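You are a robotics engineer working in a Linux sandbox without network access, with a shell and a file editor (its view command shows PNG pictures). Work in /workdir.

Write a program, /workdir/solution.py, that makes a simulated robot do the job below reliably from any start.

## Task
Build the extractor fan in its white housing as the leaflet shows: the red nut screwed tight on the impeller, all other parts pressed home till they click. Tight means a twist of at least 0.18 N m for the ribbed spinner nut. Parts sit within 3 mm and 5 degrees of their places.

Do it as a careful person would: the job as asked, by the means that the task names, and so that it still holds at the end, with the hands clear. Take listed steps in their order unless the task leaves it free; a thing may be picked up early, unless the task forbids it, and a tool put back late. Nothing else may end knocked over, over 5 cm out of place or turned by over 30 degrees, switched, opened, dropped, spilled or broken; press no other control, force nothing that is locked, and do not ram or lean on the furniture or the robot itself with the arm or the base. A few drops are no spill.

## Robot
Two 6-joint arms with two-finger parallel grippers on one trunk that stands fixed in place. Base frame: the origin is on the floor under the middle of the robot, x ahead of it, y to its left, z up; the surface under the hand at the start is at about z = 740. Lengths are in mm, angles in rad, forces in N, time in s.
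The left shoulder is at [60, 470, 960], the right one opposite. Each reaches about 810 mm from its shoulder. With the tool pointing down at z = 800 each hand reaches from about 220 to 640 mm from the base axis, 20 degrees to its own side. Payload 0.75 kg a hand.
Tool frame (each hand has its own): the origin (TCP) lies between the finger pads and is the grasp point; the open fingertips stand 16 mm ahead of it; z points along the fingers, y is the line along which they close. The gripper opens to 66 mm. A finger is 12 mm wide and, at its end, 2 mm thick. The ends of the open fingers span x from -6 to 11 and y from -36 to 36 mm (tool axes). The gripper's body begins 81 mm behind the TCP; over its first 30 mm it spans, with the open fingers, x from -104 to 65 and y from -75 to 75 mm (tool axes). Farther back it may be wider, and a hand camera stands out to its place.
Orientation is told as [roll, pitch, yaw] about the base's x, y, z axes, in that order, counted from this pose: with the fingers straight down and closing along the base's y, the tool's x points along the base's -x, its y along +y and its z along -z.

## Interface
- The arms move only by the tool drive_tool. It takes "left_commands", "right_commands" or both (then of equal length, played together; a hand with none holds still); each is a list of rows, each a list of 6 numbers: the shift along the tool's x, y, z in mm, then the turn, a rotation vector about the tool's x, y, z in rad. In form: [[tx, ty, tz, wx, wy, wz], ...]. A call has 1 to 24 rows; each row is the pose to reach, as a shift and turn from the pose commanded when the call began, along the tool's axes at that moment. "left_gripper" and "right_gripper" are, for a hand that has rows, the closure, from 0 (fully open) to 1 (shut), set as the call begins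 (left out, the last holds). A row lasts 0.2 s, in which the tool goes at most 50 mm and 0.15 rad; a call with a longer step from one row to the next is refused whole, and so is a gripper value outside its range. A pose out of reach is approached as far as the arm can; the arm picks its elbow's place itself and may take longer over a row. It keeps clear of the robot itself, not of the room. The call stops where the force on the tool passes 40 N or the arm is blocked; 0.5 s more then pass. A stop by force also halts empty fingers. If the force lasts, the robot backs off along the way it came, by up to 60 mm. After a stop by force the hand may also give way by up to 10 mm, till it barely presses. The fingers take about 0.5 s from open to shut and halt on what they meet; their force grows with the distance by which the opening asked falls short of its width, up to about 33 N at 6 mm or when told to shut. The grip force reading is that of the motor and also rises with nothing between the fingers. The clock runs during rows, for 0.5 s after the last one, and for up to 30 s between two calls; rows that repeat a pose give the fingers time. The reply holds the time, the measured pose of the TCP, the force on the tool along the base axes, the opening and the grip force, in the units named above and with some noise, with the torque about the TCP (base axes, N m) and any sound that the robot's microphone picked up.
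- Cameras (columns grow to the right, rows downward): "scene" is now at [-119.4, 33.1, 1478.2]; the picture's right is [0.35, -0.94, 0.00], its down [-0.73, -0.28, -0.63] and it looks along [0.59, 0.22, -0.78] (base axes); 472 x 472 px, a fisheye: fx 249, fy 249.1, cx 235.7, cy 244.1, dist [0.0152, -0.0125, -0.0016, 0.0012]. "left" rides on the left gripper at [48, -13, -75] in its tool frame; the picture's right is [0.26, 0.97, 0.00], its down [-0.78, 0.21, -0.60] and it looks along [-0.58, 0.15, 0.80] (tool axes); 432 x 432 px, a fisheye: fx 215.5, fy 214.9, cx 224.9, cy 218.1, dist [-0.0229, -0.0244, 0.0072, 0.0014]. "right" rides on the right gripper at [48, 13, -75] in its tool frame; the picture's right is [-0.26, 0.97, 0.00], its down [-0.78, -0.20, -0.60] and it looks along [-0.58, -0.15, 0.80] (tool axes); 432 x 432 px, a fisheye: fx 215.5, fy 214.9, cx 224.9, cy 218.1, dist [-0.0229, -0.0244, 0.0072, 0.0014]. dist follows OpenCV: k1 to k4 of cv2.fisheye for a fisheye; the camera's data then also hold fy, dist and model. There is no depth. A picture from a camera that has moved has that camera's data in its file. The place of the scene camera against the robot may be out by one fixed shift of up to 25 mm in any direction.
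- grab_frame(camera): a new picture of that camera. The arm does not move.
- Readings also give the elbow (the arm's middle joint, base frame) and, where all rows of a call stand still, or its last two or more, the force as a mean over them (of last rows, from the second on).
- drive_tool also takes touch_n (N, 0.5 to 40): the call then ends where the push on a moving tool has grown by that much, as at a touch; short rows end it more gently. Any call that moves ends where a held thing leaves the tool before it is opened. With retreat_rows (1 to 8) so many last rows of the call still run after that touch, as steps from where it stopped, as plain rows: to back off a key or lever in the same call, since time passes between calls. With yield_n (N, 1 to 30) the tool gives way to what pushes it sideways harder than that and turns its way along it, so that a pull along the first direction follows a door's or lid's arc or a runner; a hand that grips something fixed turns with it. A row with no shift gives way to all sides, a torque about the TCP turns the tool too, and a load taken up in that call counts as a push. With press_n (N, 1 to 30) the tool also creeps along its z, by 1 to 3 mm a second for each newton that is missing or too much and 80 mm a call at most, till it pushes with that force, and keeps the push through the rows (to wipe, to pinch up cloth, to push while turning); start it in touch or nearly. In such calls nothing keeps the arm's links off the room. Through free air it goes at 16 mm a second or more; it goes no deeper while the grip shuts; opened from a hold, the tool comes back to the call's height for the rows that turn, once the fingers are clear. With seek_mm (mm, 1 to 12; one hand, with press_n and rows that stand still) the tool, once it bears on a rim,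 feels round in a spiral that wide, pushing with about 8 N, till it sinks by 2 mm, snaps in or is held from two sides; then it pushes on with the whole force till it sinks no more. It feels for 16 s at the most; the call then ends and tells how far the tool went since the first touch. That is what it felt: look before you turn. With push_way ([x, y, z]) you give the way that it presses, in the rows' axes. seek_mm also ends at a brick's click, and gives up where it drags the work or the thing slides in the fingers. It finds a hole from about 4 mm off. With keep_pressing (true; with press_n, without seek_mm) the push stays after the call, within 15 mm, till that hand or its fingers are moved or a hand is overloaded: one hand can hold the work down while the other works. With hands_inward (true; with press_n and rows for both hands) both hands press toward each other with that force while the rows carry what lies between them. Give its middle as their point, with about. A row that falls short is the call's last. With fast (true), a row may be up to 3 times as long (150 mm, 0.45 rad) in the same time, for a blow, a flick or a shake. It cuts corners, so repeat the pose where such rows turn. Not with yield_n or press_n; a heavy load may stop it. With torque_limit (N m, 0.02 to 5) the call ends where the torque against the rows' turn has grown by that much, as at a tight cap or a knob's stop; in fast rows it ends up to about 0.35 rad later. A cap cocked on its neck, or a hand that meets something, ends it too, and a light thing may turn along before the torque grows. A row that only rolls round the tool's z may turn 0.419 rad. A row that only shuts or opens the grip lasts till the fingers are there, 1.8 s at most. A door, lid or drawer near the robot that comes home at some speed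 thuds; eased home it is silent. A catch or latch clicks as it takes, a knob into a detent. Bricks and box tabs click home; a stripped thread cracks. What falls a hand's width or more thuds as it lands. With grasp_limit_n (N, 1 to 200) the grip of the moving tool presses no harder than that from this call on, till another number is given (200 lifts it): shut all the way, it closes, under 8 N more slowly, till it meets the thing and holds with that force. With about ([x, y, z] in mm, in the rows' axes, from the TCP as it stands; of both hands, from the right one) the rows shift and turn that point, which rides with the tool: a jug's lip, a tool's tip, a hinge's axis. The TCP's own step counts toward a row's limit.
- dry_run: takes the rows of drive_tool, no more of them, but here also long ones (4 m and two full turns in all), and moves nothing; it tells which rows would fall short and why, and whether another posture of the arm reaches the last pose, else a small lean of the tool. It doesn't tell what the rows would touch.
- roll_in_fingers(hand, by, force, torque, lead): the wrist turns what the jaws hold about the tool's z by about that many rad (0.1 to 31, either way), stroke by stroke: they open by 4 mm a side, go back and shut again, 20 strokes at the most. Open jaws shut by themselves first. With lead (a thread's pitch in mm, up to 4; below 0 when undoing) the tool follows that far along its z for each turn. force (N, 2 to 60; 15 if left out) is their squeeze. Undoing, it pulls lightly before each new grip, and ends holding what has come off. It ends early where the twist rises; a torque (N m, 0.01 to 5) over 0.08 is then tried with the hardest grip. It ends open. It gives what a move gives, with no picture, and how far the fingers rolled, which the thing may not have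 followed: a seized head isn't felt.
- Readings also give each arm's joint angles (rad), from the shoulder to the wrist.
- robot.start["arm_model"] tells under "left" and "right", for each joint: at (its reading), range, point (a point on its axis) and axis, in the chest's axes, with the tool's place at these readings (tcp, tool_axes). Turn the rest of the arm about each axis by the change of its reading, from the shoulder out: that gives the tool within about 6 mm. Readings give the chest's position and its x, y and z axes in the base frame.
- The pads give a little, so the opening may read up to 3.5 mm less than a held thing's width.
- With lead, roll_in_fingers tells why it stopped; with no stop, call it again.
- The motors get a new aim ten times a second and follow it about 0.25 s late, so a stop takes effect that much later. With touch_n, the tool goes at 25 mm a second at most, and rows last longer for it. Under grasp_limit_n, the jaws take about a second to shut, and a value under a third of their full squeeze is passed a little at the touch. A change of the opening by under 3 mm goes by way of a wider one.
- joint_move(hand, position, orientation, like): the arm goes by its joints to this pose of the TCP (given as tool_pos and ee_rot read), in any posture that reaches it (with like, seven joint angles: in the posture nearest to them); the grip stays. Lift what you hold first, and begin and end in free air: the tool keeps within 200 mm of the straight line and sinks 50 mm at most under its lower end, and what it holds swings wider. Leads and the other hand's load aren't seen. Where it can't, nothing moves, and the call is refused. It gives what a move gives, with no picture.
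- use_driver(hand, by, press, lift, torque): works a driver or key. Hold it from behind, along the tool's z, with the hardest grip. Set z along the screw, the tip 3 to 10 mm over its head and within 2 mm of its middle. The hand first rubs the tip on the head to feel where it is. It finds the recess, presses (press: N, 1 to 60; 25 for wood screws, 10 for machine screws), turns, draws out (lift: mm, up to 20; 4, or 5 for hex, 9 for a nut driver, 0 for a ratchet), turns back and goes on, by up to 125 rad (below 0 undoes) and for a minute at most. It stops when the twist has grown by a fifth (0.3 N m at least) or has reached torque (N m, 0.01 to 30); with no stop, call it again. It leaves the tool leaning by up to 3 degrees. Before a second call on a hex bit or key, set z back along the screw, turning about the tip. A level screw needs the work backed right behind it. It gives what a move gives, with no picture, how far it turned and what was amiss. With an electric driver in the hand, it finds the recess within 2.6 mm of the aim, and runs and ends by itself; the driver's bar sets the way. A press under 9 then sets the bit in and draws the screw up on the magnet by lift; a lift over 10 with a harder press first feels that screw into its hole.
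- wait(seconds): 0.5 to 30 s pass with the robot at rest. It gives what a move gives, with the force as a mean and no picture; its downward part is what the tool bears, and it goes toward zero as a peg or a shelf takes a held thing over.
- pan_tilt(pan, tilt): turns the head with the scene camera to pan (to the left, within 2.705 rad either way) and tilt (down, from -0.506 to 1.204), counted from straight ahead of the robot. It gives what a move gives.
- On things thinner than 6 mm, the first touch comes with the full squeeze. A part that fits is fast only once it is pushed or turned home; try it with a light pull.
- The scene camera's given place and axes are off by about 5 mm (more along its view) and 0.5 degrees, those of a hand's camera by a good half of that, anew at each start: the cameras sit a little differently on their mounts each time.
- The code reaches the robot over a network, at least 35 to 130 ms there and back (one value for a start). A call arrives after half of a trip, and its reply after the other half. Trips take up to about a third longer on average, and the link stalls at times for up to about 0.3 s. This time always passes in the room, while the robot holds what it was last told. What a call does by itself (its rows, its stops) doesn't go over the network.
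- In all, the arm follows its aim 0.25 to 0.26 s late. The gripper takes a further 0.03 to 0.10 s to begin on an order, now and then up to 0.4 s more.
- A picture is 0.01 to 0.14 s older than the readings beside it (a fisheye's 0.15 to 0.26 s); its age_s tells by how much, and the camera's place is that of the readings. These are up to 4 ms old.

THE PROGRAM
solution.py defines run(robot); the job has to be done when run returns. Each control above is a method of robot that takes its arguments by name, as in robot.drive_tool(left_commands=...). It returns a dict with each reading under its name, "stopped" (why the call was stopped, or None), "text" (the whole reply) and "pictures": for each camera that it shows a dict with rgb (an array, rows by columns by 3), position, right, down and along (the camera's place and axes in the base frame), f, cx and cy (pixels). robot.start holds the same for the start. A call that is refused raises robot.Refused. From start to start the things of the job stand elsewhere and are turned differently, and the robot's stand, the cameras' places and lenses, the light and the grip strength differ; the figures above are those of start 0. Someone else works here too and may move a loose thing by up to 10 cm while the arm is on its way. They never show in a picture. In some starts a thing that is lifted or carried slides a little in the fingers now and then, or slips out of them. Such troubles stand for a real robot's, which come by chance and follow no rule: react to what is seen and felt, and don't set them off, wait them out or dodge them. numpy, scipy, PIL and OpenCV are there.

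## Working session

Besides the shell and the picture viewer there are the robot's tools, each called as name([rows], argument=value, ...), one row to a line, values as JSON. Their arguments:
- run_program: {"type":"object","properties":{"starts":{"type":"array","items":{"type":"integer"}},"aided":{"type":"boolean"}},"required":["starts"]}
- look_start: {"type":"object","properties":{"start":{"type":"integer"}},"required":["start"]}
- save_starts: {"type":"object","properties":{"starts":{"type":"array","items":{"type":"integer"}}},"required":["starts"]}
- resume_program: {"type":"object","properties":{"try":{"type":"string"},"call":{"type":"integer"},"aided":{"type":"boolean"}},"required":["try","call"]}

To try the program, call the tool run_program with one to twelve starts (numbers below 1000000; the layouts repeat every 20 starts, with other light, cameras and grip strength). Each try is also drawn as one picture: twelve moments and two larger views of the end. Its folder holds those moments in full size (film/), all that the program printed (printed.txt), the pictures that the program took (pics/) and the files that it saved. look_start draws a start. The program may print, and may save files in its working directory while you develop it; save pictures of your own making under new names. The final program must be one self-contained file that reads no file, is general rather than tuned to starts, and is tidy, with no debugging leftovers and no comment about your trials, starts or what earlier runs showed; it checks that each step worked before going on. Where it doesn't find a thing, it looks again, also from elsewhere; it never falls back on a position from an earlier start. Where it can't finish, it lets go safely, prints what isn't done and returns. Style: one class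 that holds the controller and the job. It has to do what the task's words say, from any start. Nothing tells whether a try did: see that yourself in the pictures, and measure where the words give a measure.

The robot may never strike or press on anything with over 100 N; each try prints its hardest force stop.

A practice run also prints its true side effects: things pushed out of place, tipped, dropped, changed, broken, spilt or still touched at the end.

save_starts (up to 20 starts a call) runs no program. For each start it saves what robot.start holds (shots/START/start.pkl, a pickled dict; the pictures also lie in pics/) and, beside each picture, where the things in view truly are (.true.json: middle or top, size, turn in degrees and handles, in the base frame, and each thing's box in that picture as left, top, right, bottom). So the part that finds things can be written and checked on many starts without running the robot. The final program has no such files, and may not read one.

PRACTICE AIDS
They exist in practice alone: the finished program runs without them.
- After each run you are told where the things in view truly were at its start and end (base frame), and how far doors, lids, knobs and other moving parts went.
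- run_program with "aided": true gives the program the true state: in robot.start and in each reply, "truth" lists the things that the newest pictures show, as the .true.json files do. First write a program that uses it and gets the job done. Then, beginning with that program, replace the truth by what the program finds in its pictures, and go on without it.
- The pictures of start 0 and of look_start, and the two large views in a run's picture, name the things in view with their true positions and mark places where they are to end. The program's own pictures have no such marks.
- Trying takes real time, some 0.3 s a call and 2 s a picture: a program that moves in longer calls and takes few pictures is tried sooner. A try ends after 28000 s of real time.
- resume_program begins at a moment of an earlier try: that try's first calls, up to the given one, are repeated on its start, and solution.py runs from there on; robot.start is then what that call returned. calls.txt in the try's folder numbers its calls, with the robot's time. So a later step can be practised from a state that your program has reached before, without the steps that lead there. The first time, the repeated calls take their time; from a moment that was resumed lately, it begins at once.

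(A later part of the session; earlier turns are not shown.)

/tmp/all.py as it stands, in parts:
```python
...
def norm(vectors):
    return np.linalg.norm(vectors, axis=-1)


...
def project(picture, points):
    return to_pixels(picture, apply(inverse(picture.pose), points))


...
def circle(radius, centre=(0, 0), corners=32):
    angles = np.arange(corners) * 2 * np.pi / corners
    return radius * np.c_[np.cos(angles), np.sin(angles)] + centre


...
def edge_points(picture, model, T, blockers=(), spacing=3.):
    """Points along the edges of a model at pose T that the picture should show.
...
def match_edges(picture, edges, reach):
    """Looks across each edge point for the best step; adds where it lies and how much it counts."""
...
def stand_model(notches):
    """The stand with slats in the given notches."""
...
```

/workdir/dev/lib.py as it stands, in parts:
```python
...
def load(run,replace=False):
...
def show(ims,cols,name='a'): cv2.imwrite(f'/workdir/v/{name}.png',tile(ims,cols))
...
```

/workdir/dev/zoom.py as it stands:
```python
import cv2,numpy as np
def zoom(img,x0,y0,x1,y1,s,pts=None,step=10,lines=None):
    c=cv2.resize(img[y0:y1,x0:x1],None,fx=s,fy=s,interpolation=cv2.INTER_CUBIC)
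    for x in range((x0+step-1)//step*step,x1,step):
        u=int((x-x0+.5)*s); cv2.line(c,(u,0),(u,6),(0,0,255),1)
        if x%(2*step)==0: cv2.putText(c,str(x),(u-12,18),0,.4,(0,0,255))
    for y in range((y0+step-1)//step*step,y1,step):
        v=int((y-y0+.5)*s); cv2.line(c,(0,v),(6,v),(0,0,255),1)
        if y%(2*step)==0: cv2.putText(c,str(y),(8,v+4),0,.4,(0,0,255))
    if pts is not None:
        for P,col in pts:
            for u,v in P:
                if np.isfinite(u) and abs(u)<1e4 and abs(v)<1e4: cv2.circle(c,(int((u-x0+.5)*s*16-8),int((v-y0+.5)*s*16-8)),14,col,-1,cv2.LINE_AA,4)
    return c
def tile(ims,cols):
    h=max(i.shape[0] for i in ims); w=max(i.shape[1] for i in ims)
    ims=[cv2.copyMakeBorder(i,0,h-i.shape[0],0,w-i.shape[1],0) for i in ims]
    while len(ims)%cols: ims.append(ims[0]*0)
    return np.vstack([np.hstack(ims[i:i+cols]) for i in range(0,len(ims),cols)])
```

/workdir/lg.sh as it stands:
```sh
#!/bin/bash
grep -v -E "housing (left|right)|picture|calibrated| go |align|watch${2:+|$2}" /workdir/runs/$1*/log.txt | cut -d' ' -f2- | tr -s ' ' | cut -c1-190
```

```bash
cd /workdir && cat dev/lib.py dev/ed.py dev/rd.py dev/t20.py; ls runs/037_start12 | head -40; ls shots | head -30
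```

```text
import sys,glob,pickle,os
sys.path.insert(0,'/workdir/dev')
open('/tmp/all.py','w').write(''.join(open(f).read() for f in sorted(glob.glob('/workdir/src/[a-y]_*.py'))));exec(compile(open('/tmp/all.py').read(),'/tmp/all.py','exec'))
from zoom import tile
np.set_printoptions(precision=2,suppress=True,linewidth=200,legacy='1.25')
def load(run,replace=False):
    d=pickle.load(open(glob.glob(f'/workdir/runs/{run}*')[0]+'/dump.pkl','rb'))
    P=[Record(**p) for p in d['pics']]
    for p in P: p.rgb=p.rgb.astype(np.float32)
    b=FanBuilder.__new__(FanBuilder); b.__dict__.update(d['state']); d['b']=b
    if replace:
        for p in P:
            if hasattr(p,'hand'): p.tool=forward(p.hand,b.true_angles(p.hand,p.q)); p.pose=p.tool@b.arms[p.hand].mount
    return P,d
def view(p,centre,half,size=400,up=(0,0,1),marks=(),gain=1.):
    """pinhole crop looking at centre, half-size in mm, upright"""
    eye=p.pose[:3,3]; z=unit(np.asarray(centre,float)-eye); x=unit(np.cross(z,up)); y=np.cross(z,x); dist=norm(np.asarray(centre)-eye)
    u=(np.arange(size)+.5-size/2)/(size/2)*half
    X=np.asarray(centre)+u[None,:,None]*x+u[:,None,None]*y
    uv=project(p,X).astype(np.float32)
    im=cv2.remap(p.rgb,uv[...,0],uv[...,1],cv2.INTER_CUBIC)
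    im=np.clip(255*(np.clip(im,0,255)/255)**(1/gain),0,255).astype(np.uint8)[...,::-1].copy()
    for pts,col in marks:
        d=np.asarray(pts)-eye
        if not len(d): continue
        d=d/(d@z)[:,None]*dist
        for a,b in zip(d@x,d@y):
            if abs(a)<half and abs(b)<half: cv2.circle(im,(int((a/half+1)*size/2*16-8),int((b/half+1)*size/2*16-8)),12,col,-1,cv2.LINE_AA,4)
    cv2.putText(im,'%s%d d%d'%(getattr(p,'hand','s')[0],getattr(p,'index',0),dist),(2,12),0,.45,(0,255,255))
    return im
def show(ims,cols,name='a'): cv2.imwrite(f'/workdir/v/{name}.png',tile(ims,cols))
def outline(p,model,T,col=(0,255,0),blockers=(),spacing=2.):
    return (apply(T,edge_points(p,model,T,blockers,spacing).points),col)
def crop_ray(p,centre,half,u,v,size=400):
    eye=p.pose[:3,3]; z=unit(np.asarray(centre,float)-eye); x=unit(np.cross(z,(0,0,1))); y=np.cross(z,x)
    return eye,unit(np.asarray(centre)+((u%size)/size*2-1)*half*x+((v%size)/size*2-1)*half*y-eye)
def tri(rs):
    A=sum(np.eye(3)-np.outer(d,d) for e,d in rs); b=sum((np.eye(3)-np.outer(d,d))@e for e,d in rs); X=np.linalg.solve(A,b)
    return X,np.array([norm(np.cross(X-e,d)) for e,d in rs])
def on_axis(ray,xy,r=0.):
    """height where the ray meets the near side of a vertical cylinder (r=0: the axis)"""
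    e,d=ray; t=(np.asarray(xy)-e[:2])@d[:2]/(d[:2]@d[:2])-r/norm(d[:2]); return (e+t*d)[2]
def on_z(ray,z):
    e,d=ray; return e+d*(z-e[2])/d[2]
def fit_dims(make,x0,pics,T,spread,free=None,reaches=(3,2,1.5,1.5),cam=.003,blockers=(),hold=2.):
    """fits model dimensions (dict) with the pose and small camera turns"""
    x=dict(x0); free=list(x) if free is None else free; pics=[Record(**vars(p)) for p in pics]; told=[p.pose.copy() for p in pics]; T0=T.copy()
    for reach in reaches:
        m=make(x); E=[match_edges(p,edge_points(p,m,T,blockers,2.),reach) for p in pics]
        rows=[];res=[];W=[]; n=len(free)+6+3*len(pics)
        for i,(p,e) in enumerate(zip(pics,E)):
            err=edge_error(p,e,T); J=np.zeros((len(err),n))
            for k,key in enumerate(free):
                e2=edge_points(p,make({**x,key:x[key]+.15}),T,blockers,.25); e1=edge_points(p,m,T,blockers,.25)
                from scipy.spatial import cKDTree
                f=lambda ee:(lambda j:((ee.pixels[j]-e.pixels)*e.normal).sum(1))(cKDTree(np.c_[ee.points,ee.normal*3,ee.colour*3]).query(np.c_[e.points,e.normal*3,e.colour*3])[1])
                J[:,k]=np.clip((f(e2)-f(e1))/.15,-4,4)
            for k in range(6): J[:,len(free)+k]=(err-edge_error(p,e,T@from_twist(np.eye(6)[k]*1e-4)))/1e-4
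            for k in range(3):
                q=Record(**vars(p)); q.pose=p.pose@from_twist(np.eye(6)[3+k]*1e-4); J[:,len(free)+6+3*i+k]=(err-edge_error(q,e,T))/1e-4
            rows.append(J);res.append(err);W.append(e.weight/(1+(err/(reach/3))**2))
        J=np.vstack(rows);r=np.concatenate(res);W=np.concatenate(W)
        sp=np.r_[[hold]*len(free),np.maximum(spread,1e-6),[cam]*3*len(pics)]
        cur=np.r_[[x[k]-x0[k] for k in free],to_twist(inverse(T0)@T),np.concatenate([to_twist(inverse(a)@p.pose)[3:] for a,p in zip(told,pics)])]
        Hs=J.T@(J*W[:,None])+np.diag(sp**-2.); dx=np.linalg.solve(Hs,J.T@(W*r)-cur/sp**2)
        for k,key in enumerate(free): x[key]+=dx[k]
        T=T@from_twist(dx[len(free):len(free)+6])
        for i,p in enumerate(pics): p.pose=p.pose@from_twist(np.r_[0,0,0,dx[len(free)+6+3*i:][:3]])
    sd=np.sqrt(np.diag(np.linalg.inv(Hs)))
    print(' '.join('%s=%.2f(%.2f)'%(k,x[k],s) for k,s in zip(free,sd)),'| at',T[:3,3],'yaw %.1f'%np.degrees(yaw_of(T)),'rms %.2f'%np.sqrt((W*r*r).sum()/W.sum()))
    return x,T,pics
def ortho(p,T,x0,x1,y0,y1,s,z=0.,gain=1.,grid=10):
    xs=np.arange(x1,x0,-1/s); ys=np.arange(y1,y0,-1/s); Y,X=np.meshgrid(ys,xs)
    uv=project(p,apply(T,np.stack([X,Y,np.full_like(X,z)],-1))).astype(np.float32)
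    im=cv2.remap(p.rgb,uv[...,0],uv[...,1],cv2.INTER_CUBIC); im=(255*(np.clip(im,0,255)/255)**(1/gain)).astype(np.uint8)[...,::-1].copy()
    if grid:
        for x in range(int(np.ceil(x0/grid))*grid,int(x1)+1,grid):
            for y in range(int(np.ceil(y0/grid))*grid,int(y1)+1,grid): cv2.circle(im,(int(round((y1-y)*s)),int(round((x1-x)*s))),2 if x==0 or y==0 else 1,(0,0,255),-1)
    return im
import json
def truth(start):
    T={}
    for f in glob.glob(f'/workdir/shots/{start%20}/pics/*.true.json'):
        for t in json.load(open(f))['things']: T[(t['name'],tuple(t['centre']))]=t
    out={}
    for key,nm in (('motor','motor'),('impeller','impeller'),('nut','nut'),('capac','capacitor'),('timer','timer'),('switch','switch'),('cover','cover'),('grille','slat')):
        L=sorted([t for (n,c),t in T.items() if key in n],key=lambda t:t['centre'][0])
        for i,t in enumerate(L): out[nm+(str(i) if nm=='slat' else '')]=pose(rot_z(np.radians(t['yaw']+90)),[*t['centre'][:2],t['foot_top_z'][0]])
    return out
def sub(p,old,new):
    s=open(p).read(); assert old in s,(p,old); open(p,'w').write(s.replace(old,new,1))
def cut(p,a,b,new):
    s=open(p).read(); i=s.index(a); j=s.index(b,i) if b else len(s); open(p,'w').write(s[:i]+new+s[j:])
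A,B,C,D,E,F,G,H,I=['/workdir/src/'+n+'.py' for n in 'a_geometry b_vision c_models d_control e_seeing f_handling g_job h_slats i_build'.split()]
# rd.py run hand first last(relative to end if negative)
from lib import *
P,d=load(sys.argv[1]); h=sys.argv[2]; R=d['replies']
import re
log=open(glob.glob(f'/workdir/runs/{sys.argv[1]}*')[0]+'/log.txt').read(); 
base=int(sys.argv[5]) if len(sys.argv)>5 else 0
for i,(k,kw,r) in enumerate(R):
    n=i+1+base
    if k!='grab_frame' and int(sys.argv[3])<=n<=int(sys.argv[4]): print(n,k[:5],len(kw.get(h+'_commands',[])),r['time'],r[h+'_tool_pos'],np.degrees(r[h+'_ee_rot']).round(0),r[h+'_force'],r[h+'_grip_width'],np.round(r[h+'_joint angles'],2)[[1,3,5]],(r['stopped'] or '')[:20])
from lib import *
import time
for run in sorted(glob.glob('/workdir/runs/035_*')):
    r=os.path.basename(run); P,d=load(r,True); b=d['b']; b.note=lambda *a:None; b.places={}; b.stock=(0,1,2,3,4); s=int(r.split('start')[1]); T=truth(s); T['stand']=T['slat2']; o=[]; t=time.time()
    for idx,names,side in (((18,19,20),('cover','nut','capacitor','timer','switch'),-1),((21,22,23),('motor','impeller','stand'),1)):
        for n in names:
            ok=b.spot([P[i] for i in idx],n,grid(np.arange(240, 880, 4.), np.arange(-100, 580, 4.) * side, TABLE))
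            o.append(n[:3]+(' ---' if not ok else ' ?' if n not in T else ' %.0f/%.0f'%(norm((b.places[n]-T[n])[:2,3]),np.degrees(wrap(yaw_of(b.places[n])-yaw_of(T[n]),np.pi))*(MODELS[n].period==np.pi))))
    print(r,' '.join(o),'%.1fs'%(time.time()-t))
calls.txt
ck_capacitor.pkl
ck_capacitorin.pkl
ck_cover.pkl
ck_coverin.pkl
ck_impeller.pkl
ck_impellerin.pkl
ck_motor.pkl
ck_motorin.pkl
ck_nut.pkl
ck_nutdown.pkl
ck_nutin.pkl
ck_survey.pkl
ck_switch.pkl
ck_switchin.pkl
ck_timer.pkl
ck_timerin.pkl
dump.pkl
film
film.png
log.txt
pics
printed.txt
solution.py
0
1
10
11
12
13
14
15
16
17
18
19
2
3
4
5
6
7
8
9
```

```bash
cd /workdir/dev && cat > t24.py <<'EOF'
from lib import *
P,d=load('037_start12'); b=d['b']
log=open('/workdir/runs/037_start12/log.txt').read().split('\n')
idx=[int(l.split()[3]) for l in log if ' picture ' in l and 1506<int(l.split()[1][1:])<1517]
print(idx)
ims=[]
for i in idx:
    p=P[i]; T=p.places['stand']
    im=p.rgb[...,::-1].astype(np.uint8).copy(); im=cv2.resize(im,None,fx=1.5,fy=1.5,interpolation=cv2.INTER_CUBIC)
    e=match_edges(p,edge_points(p,stand_model((0,1,2,3,4)),T),2)
    for (u,v),w,f in zip(e.pixels,e.weight,e.found):
        ok=w>0 and norm(f-[u,v])<1.2
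        cv2.circle(im,(int((u+.5)*1.5),int((v+.5)*1.5)),1,(0,255,0) if ok else (0,0,255),-1)
    ims.append(im)
show(ims,3)
P,d=load('037_start13')
ims=[cv2.resize(P[i].rgb[...,::-1].astype(np.uint8),None,fx=1.3,fy=1.3) for i in (21,22,23)]
for im,i in zip(ims,(21,22,23)):
    u,v=project(P[i],np.array([414,83,760.]))*1.3; cv2.circle(im,(int(u),int(v)),35,(0,255,0),1)
show(ims,3,'b')
EOF
python3 t24.py
```

```text
[122, 123, 124]
```

View /workdir/v/a.png

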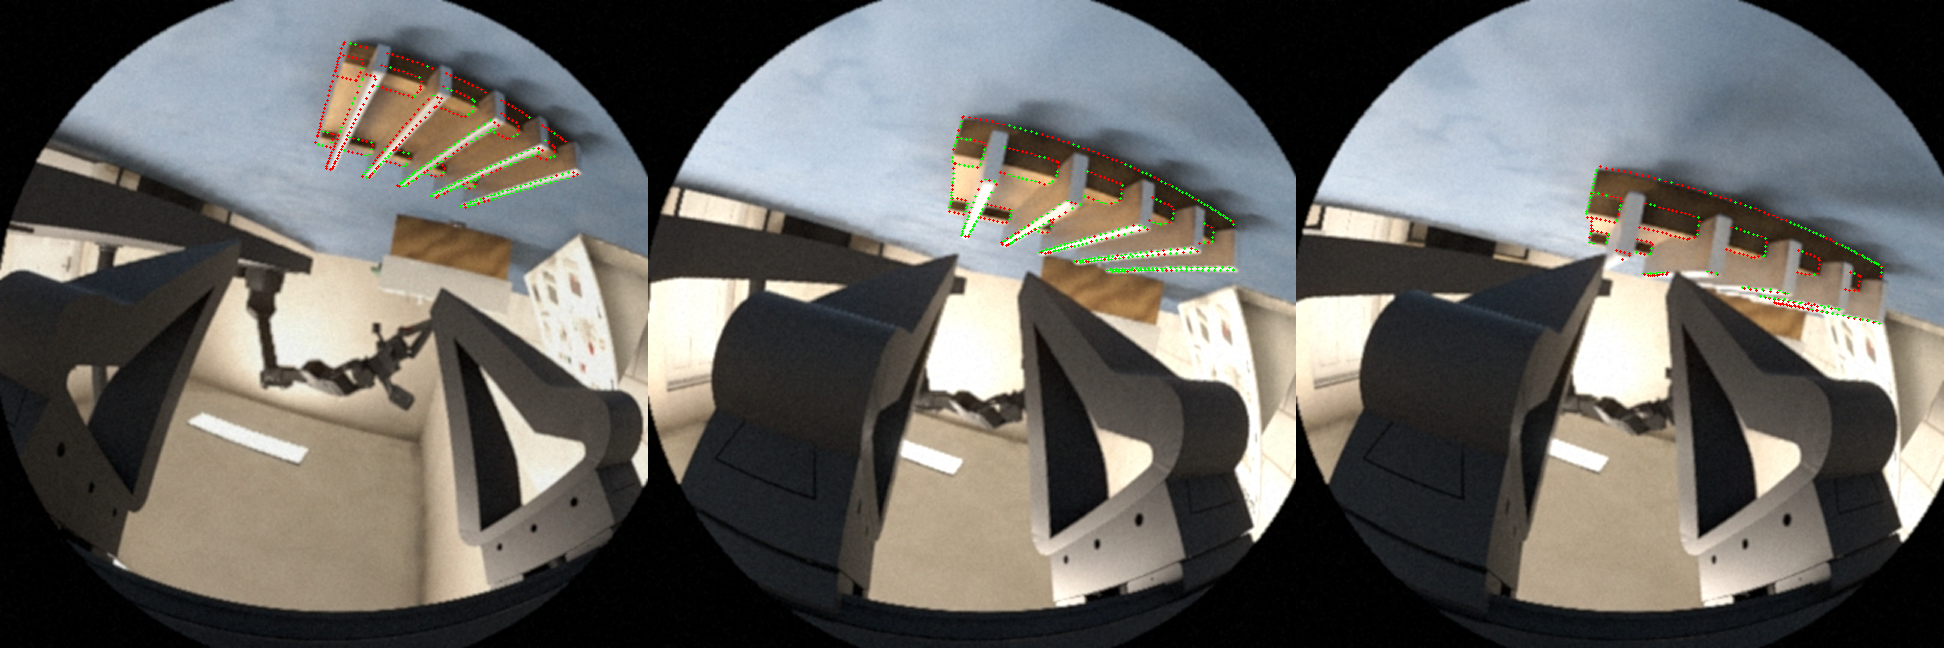

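View /workdir/v/b.png

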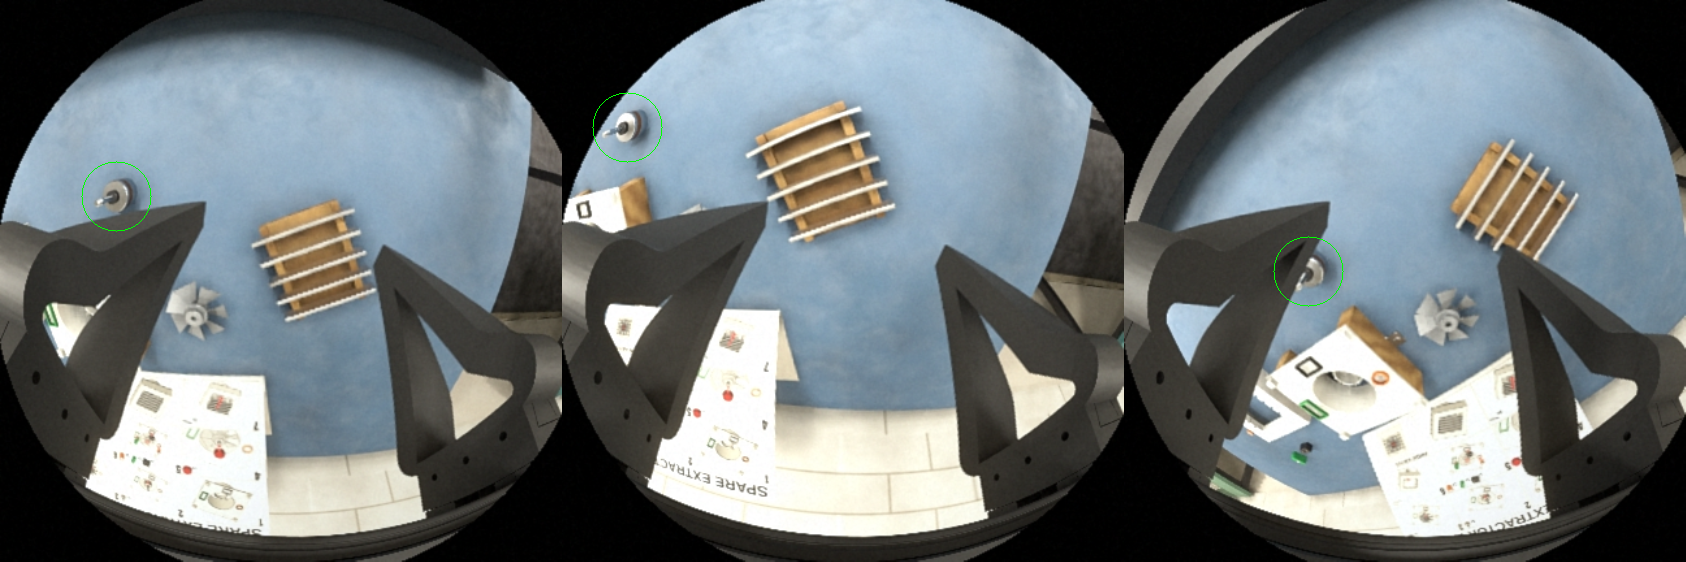

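```bash
cd /workdir && for s in 12 14; do ./lg.sh 037_start$s | sed -n '/checkpoint impeller$/,$p' | grep -v near | head -62 | tail -48; echo -----; done
```

```text
c227 lower 0.00 [ 0.72 -0.08 7.54 -0.07 -0.19 -0.16] 24.90
c229 checkpoint nutin
 truth nut 580 0 830 y-68 t0
c233 measure nut 0.35 24 [ 0.4 0.1 -0.75 -0.31 0.3 0. ] T[ 0.4 0.1 16.2 -0.3 0.3 0. ] [8]
c236 settled right 2 [ 0.09 0.31 1.18 -2.24 1.74 0.27]
 c238 !! heard: pop
c238 stroke None False 25.20 [ 4.72 -3.24 -1.36]
c241 settled right 1 [ 0.78 -0.48 -0.16 -1.6 1.24 -0.37]
c243 stroke None False 23.50 [ 3.71 -2.23 -1.52]
c249 settled right 4 [ 0.1 -0.25 0.79 -1.07 0.83 -0.17]
c251 stroke None False 25.20 [ 3.82 -2.77 -1.88]
c256 settled right 3 [ 0. -0.03 -0.9 -0.98 1.16 -0.36]
c258 stroke None False 24.10 [ 4.07 -3.1 -2.13]
c261 settled right 1 [ 0.69 -0.02 0.63 -0.82 0.86 -0.43]
c263 stroke None False 23.80 [ 3.83 -2.94 -2.72]
c268 settled right 3 [ 0.26 -0.39 -0.28 -0.76 0.52 -0.52]
c270 stroke None False 25.20 [ 4.47 -2.05 -1.15]
 truth impeller 581 1 802 y-150 t0; motor 580 0 787 y-110 t0; nut 580 0 829 y-78 t0
c275 measure nut 0.44 24 [ 1.42 0. 0.92 -0.08 0.51 0. ] T[ 1.4 0. 16. -0.1 0.5 0. ] [10]
c277 settled right 1 [-0.27 0.9 -0.43 -0.01 0.54 -0.45]
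c279 stroke None False 23.80 [ 3.14 -1.98 -0.51]
c285 settled right 4 [ 2.68 2.43 6.67 0.46 -0.7 0.17]
c287 stroke None False 24.90 [ 1.89 -2.86 -9.61]
c293 settled right 4 [-0.19 -0.61 -0.93 0.35 -0.53 -0.26]
c295 stroke None False 24.90 [ 5.98 -2.73 0.45]
c299 settled right 2 [-0.19 -0.51 -1.05 0.58 -1.22 0.23]
c301 stroke None False 23.50 [ 4.54 -3.97 -0.05]
c305 settled right 2 [ 0.34 0.56 0.55 1.71 -1.83 0.12]
c307 stroke None False 24.90 [ 5.34 -4.49 -1.56]
c313 settled right 4 [-0.87 -1.16 -2.12 1.74 -1.91 -0.6 ]
 c315 !! stopped in row 11 (right hand): the held thing left the tool; the commanded pose is now the measured one
c315 stroke None False 9.00 [7.79 3.11 9.62]
 truth impeller 580 -1 802 y86 t0; motor 580 0 787 y131 t0; nut 580 0 829 y-57 t0
c320 measure nut 0.41 31 [ 2.05 0.68 0.23 -0.06 0.15 -0. ] T[ 2.1 0.7 15. -0.1 0.1 -0. ] [12]
c325 settled right 4 [ 0. -1.15 -4.45 -0.19 -0.87 0.25]
 c327 !! stopped in row 5 (right hand): the held thing left the tool; the commanded pose is now the measured one
c327 stroke None False 11.20 [ 0.78 6.84 28.73]
c333 settled right 4 [-2.61 -1.26 -4.35 -0.34 0.23 -0.83]
c335 stroke None False 0.00 [12.01 -1.41 23.66]
c340 settled right 3 [-0.22 -0.09 -1. -1.14 0.75 -0.88]
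 c342 !! stopped in row 13 (right hand): the held thing left the tool; the commanded pose is now the measured one
c342 stroke None False 13.40 [12.56 -4.19 11.54]
c348 settled right 4 [ -1.59 -0.89 -12.2 -1.5 1.87 -0.09]
 c350 !! stopped in row 4 (right hand): the held thing left the tool; the commanded pose is now the measured one
c350 stroke None False 11.20 [-0.66 4.36 29.64]
c356 settled right 4 [-0.38 0.64 4.26 -1.63 1.73 -0.35]
c358 stroke None False 23.80 [ 5.83 -0.84 -1.7 ]
c363 settled right 3 [-0.21 -0.35 0.27 -1.7 1.33 -0.46]
-----
c214 lower 0.00 [ 0.02 -0.02 7.01 0.03 0.07 -0.1 ] 23.50
c215 lower 0.00 [ 0.18 -0.08 5.79 -0.01 -0.08 0.21] 23.50
c217 checkpoint nutin
 truth nut 580 0 830 y-102 t0
c221 measure nut 0.48 34 [ 0.16 -0.22 -0. -0.05 0.19 -0. ] T[ 0.2 -0.2 17. -0. 0.2 -0. ] [16]
c226 settled right 4 [ 0.68 -0.48 -1.7 -1.48 0.41 -0.64]
 c228 !! heard: pop
c228 stroke None False 24.40 [ 5.13 -4.57 1.79]
c231 settled right 1 [ 1.03 -0.8 -0.53 -0.63 0.43 -0.78]
c233 stroke None False 25.20 [ 4.82 -3.27 -0.73]
c236 settled right 1 [ 0.84 0.23 -0.88 -0.02 -0.17 -0.45]
c238 stroke None False 23.80 [ 4.4 -4.16 -0.47]
c241 settled right 1 [ 0.7 0.36 -0.23 0.53 -0.31 -0.21]
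c243 stroke None False 24.90 [ 4.01 -5.04 0.4 ]
c246 settled right 1 [-0.23 0.58 -0.11 0.79 -0.7 -0.41]
c248 stroke None False 24.40 [ 5.12 -4.07 2. ]
c251 settled right 1 [-0.14 -0.19 1.02 1.17 -1.23 -0.53]
c253 stroke None False 23.50 [ 5.12 -3.51 1.31]
 truth impeller 580 2 802 y-122 t0; motor 580 1 787 y-140 t0; nut 580 0 829 y-102 t0
 truth nut 580 1 829 y-102 t0
c258 measure nut 0.57 33 [ 1.33 0.26 0.42 -0. 0.17 -0. ] T[ 1.3 0.3 16.2 -0. 0.2 -0. ] [18]
c260 settled right 1 [ 0.39 -0.79 1.18 1.54 -1.39 -0.08]
c262 stroke None False 24.10 [ 7.31 -5.1 2.53]
c267 settled right 3 [-0.88 0.29 -1.01 1.77 -1.41 0.22]
c269 stroke None False 24.90 [ 5.59 -4.95 0.74]
c272 settled right 1 [ 0.72 -0.11 0.09 1.75 -1.89 -0.58]
c274 stroke None False 23.80 [ 5.33 -4.32 -1.64]
c278 settled right 2 [-0.31 -0.07 -0.48 2.23 -1.76 -0.25]
c280 stroke None False 23.80 [ 5.95 -4.54 -0.67]
c285 settled right 3 [-0.43 0.33 -0.18 2.03 -1.52 0.1 ]
c287 stroke None False 24.90 [ 6.05 -5.25 1.91]
c293 settled right 4 [-0.85 0.22 -1.41 1.8 -2.05 -0.09]
c295 stroke None False 24.10 [ 5.61 -4.87 1.95]
 truth impeller 582 0 802 y174 t0; motor 580 0 787 y155 t0; nut 580 0 828 y-101 t0
c300 measure nut 0.63 38 [ 1.53 -0.39 0.17 -0.08 0.3 0. ] T[ 1.5 -0.4 15.2 -0.1 0.3 0. ] [24]
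c304 settled right 3 [-0.16 -0.87 -0.94 1.85 -1.64 -0.46]
c306 stroke None False 21.20 [ 9.21 -4.8 7.03]
c312 settled right 4 [-0.19 -0.14 -0.51 2.21 -2.39 -0.5 ]
c314 stroke None False 24.60 [ 5.47 -4.42 0.01]
c320 settled right 4 [-1.02 1.05 -0.9 2.42 -1.87 -0.58]
c322 stroke None False 23.80 [ 4.89 -4.56 -0.33]
c328 settled right 4 [-1.06 -0.6 -2.64 1.77 -2.39 0.13]
c330 stroke None False 23.50 [ 7. -5.13 3.7 ]
c336 settled right 4 [-0.42 0.22 1.2 2.21 -2.1 -0.19]
c338 stroke None False 24.90 [ 6.97 -5.27 2.56]
c344 settled right 4 [-0.58 -0.17 -0.02 2. -2.17 -0.48]
c346 stroke None False 23.80 [ 6.72 -4.47 -0.51]
 truth impeller 580 -1 802 y122 t1; motor 580 0 787 y101 t1; nut 580 -1 827 y-99 t1
-----
```

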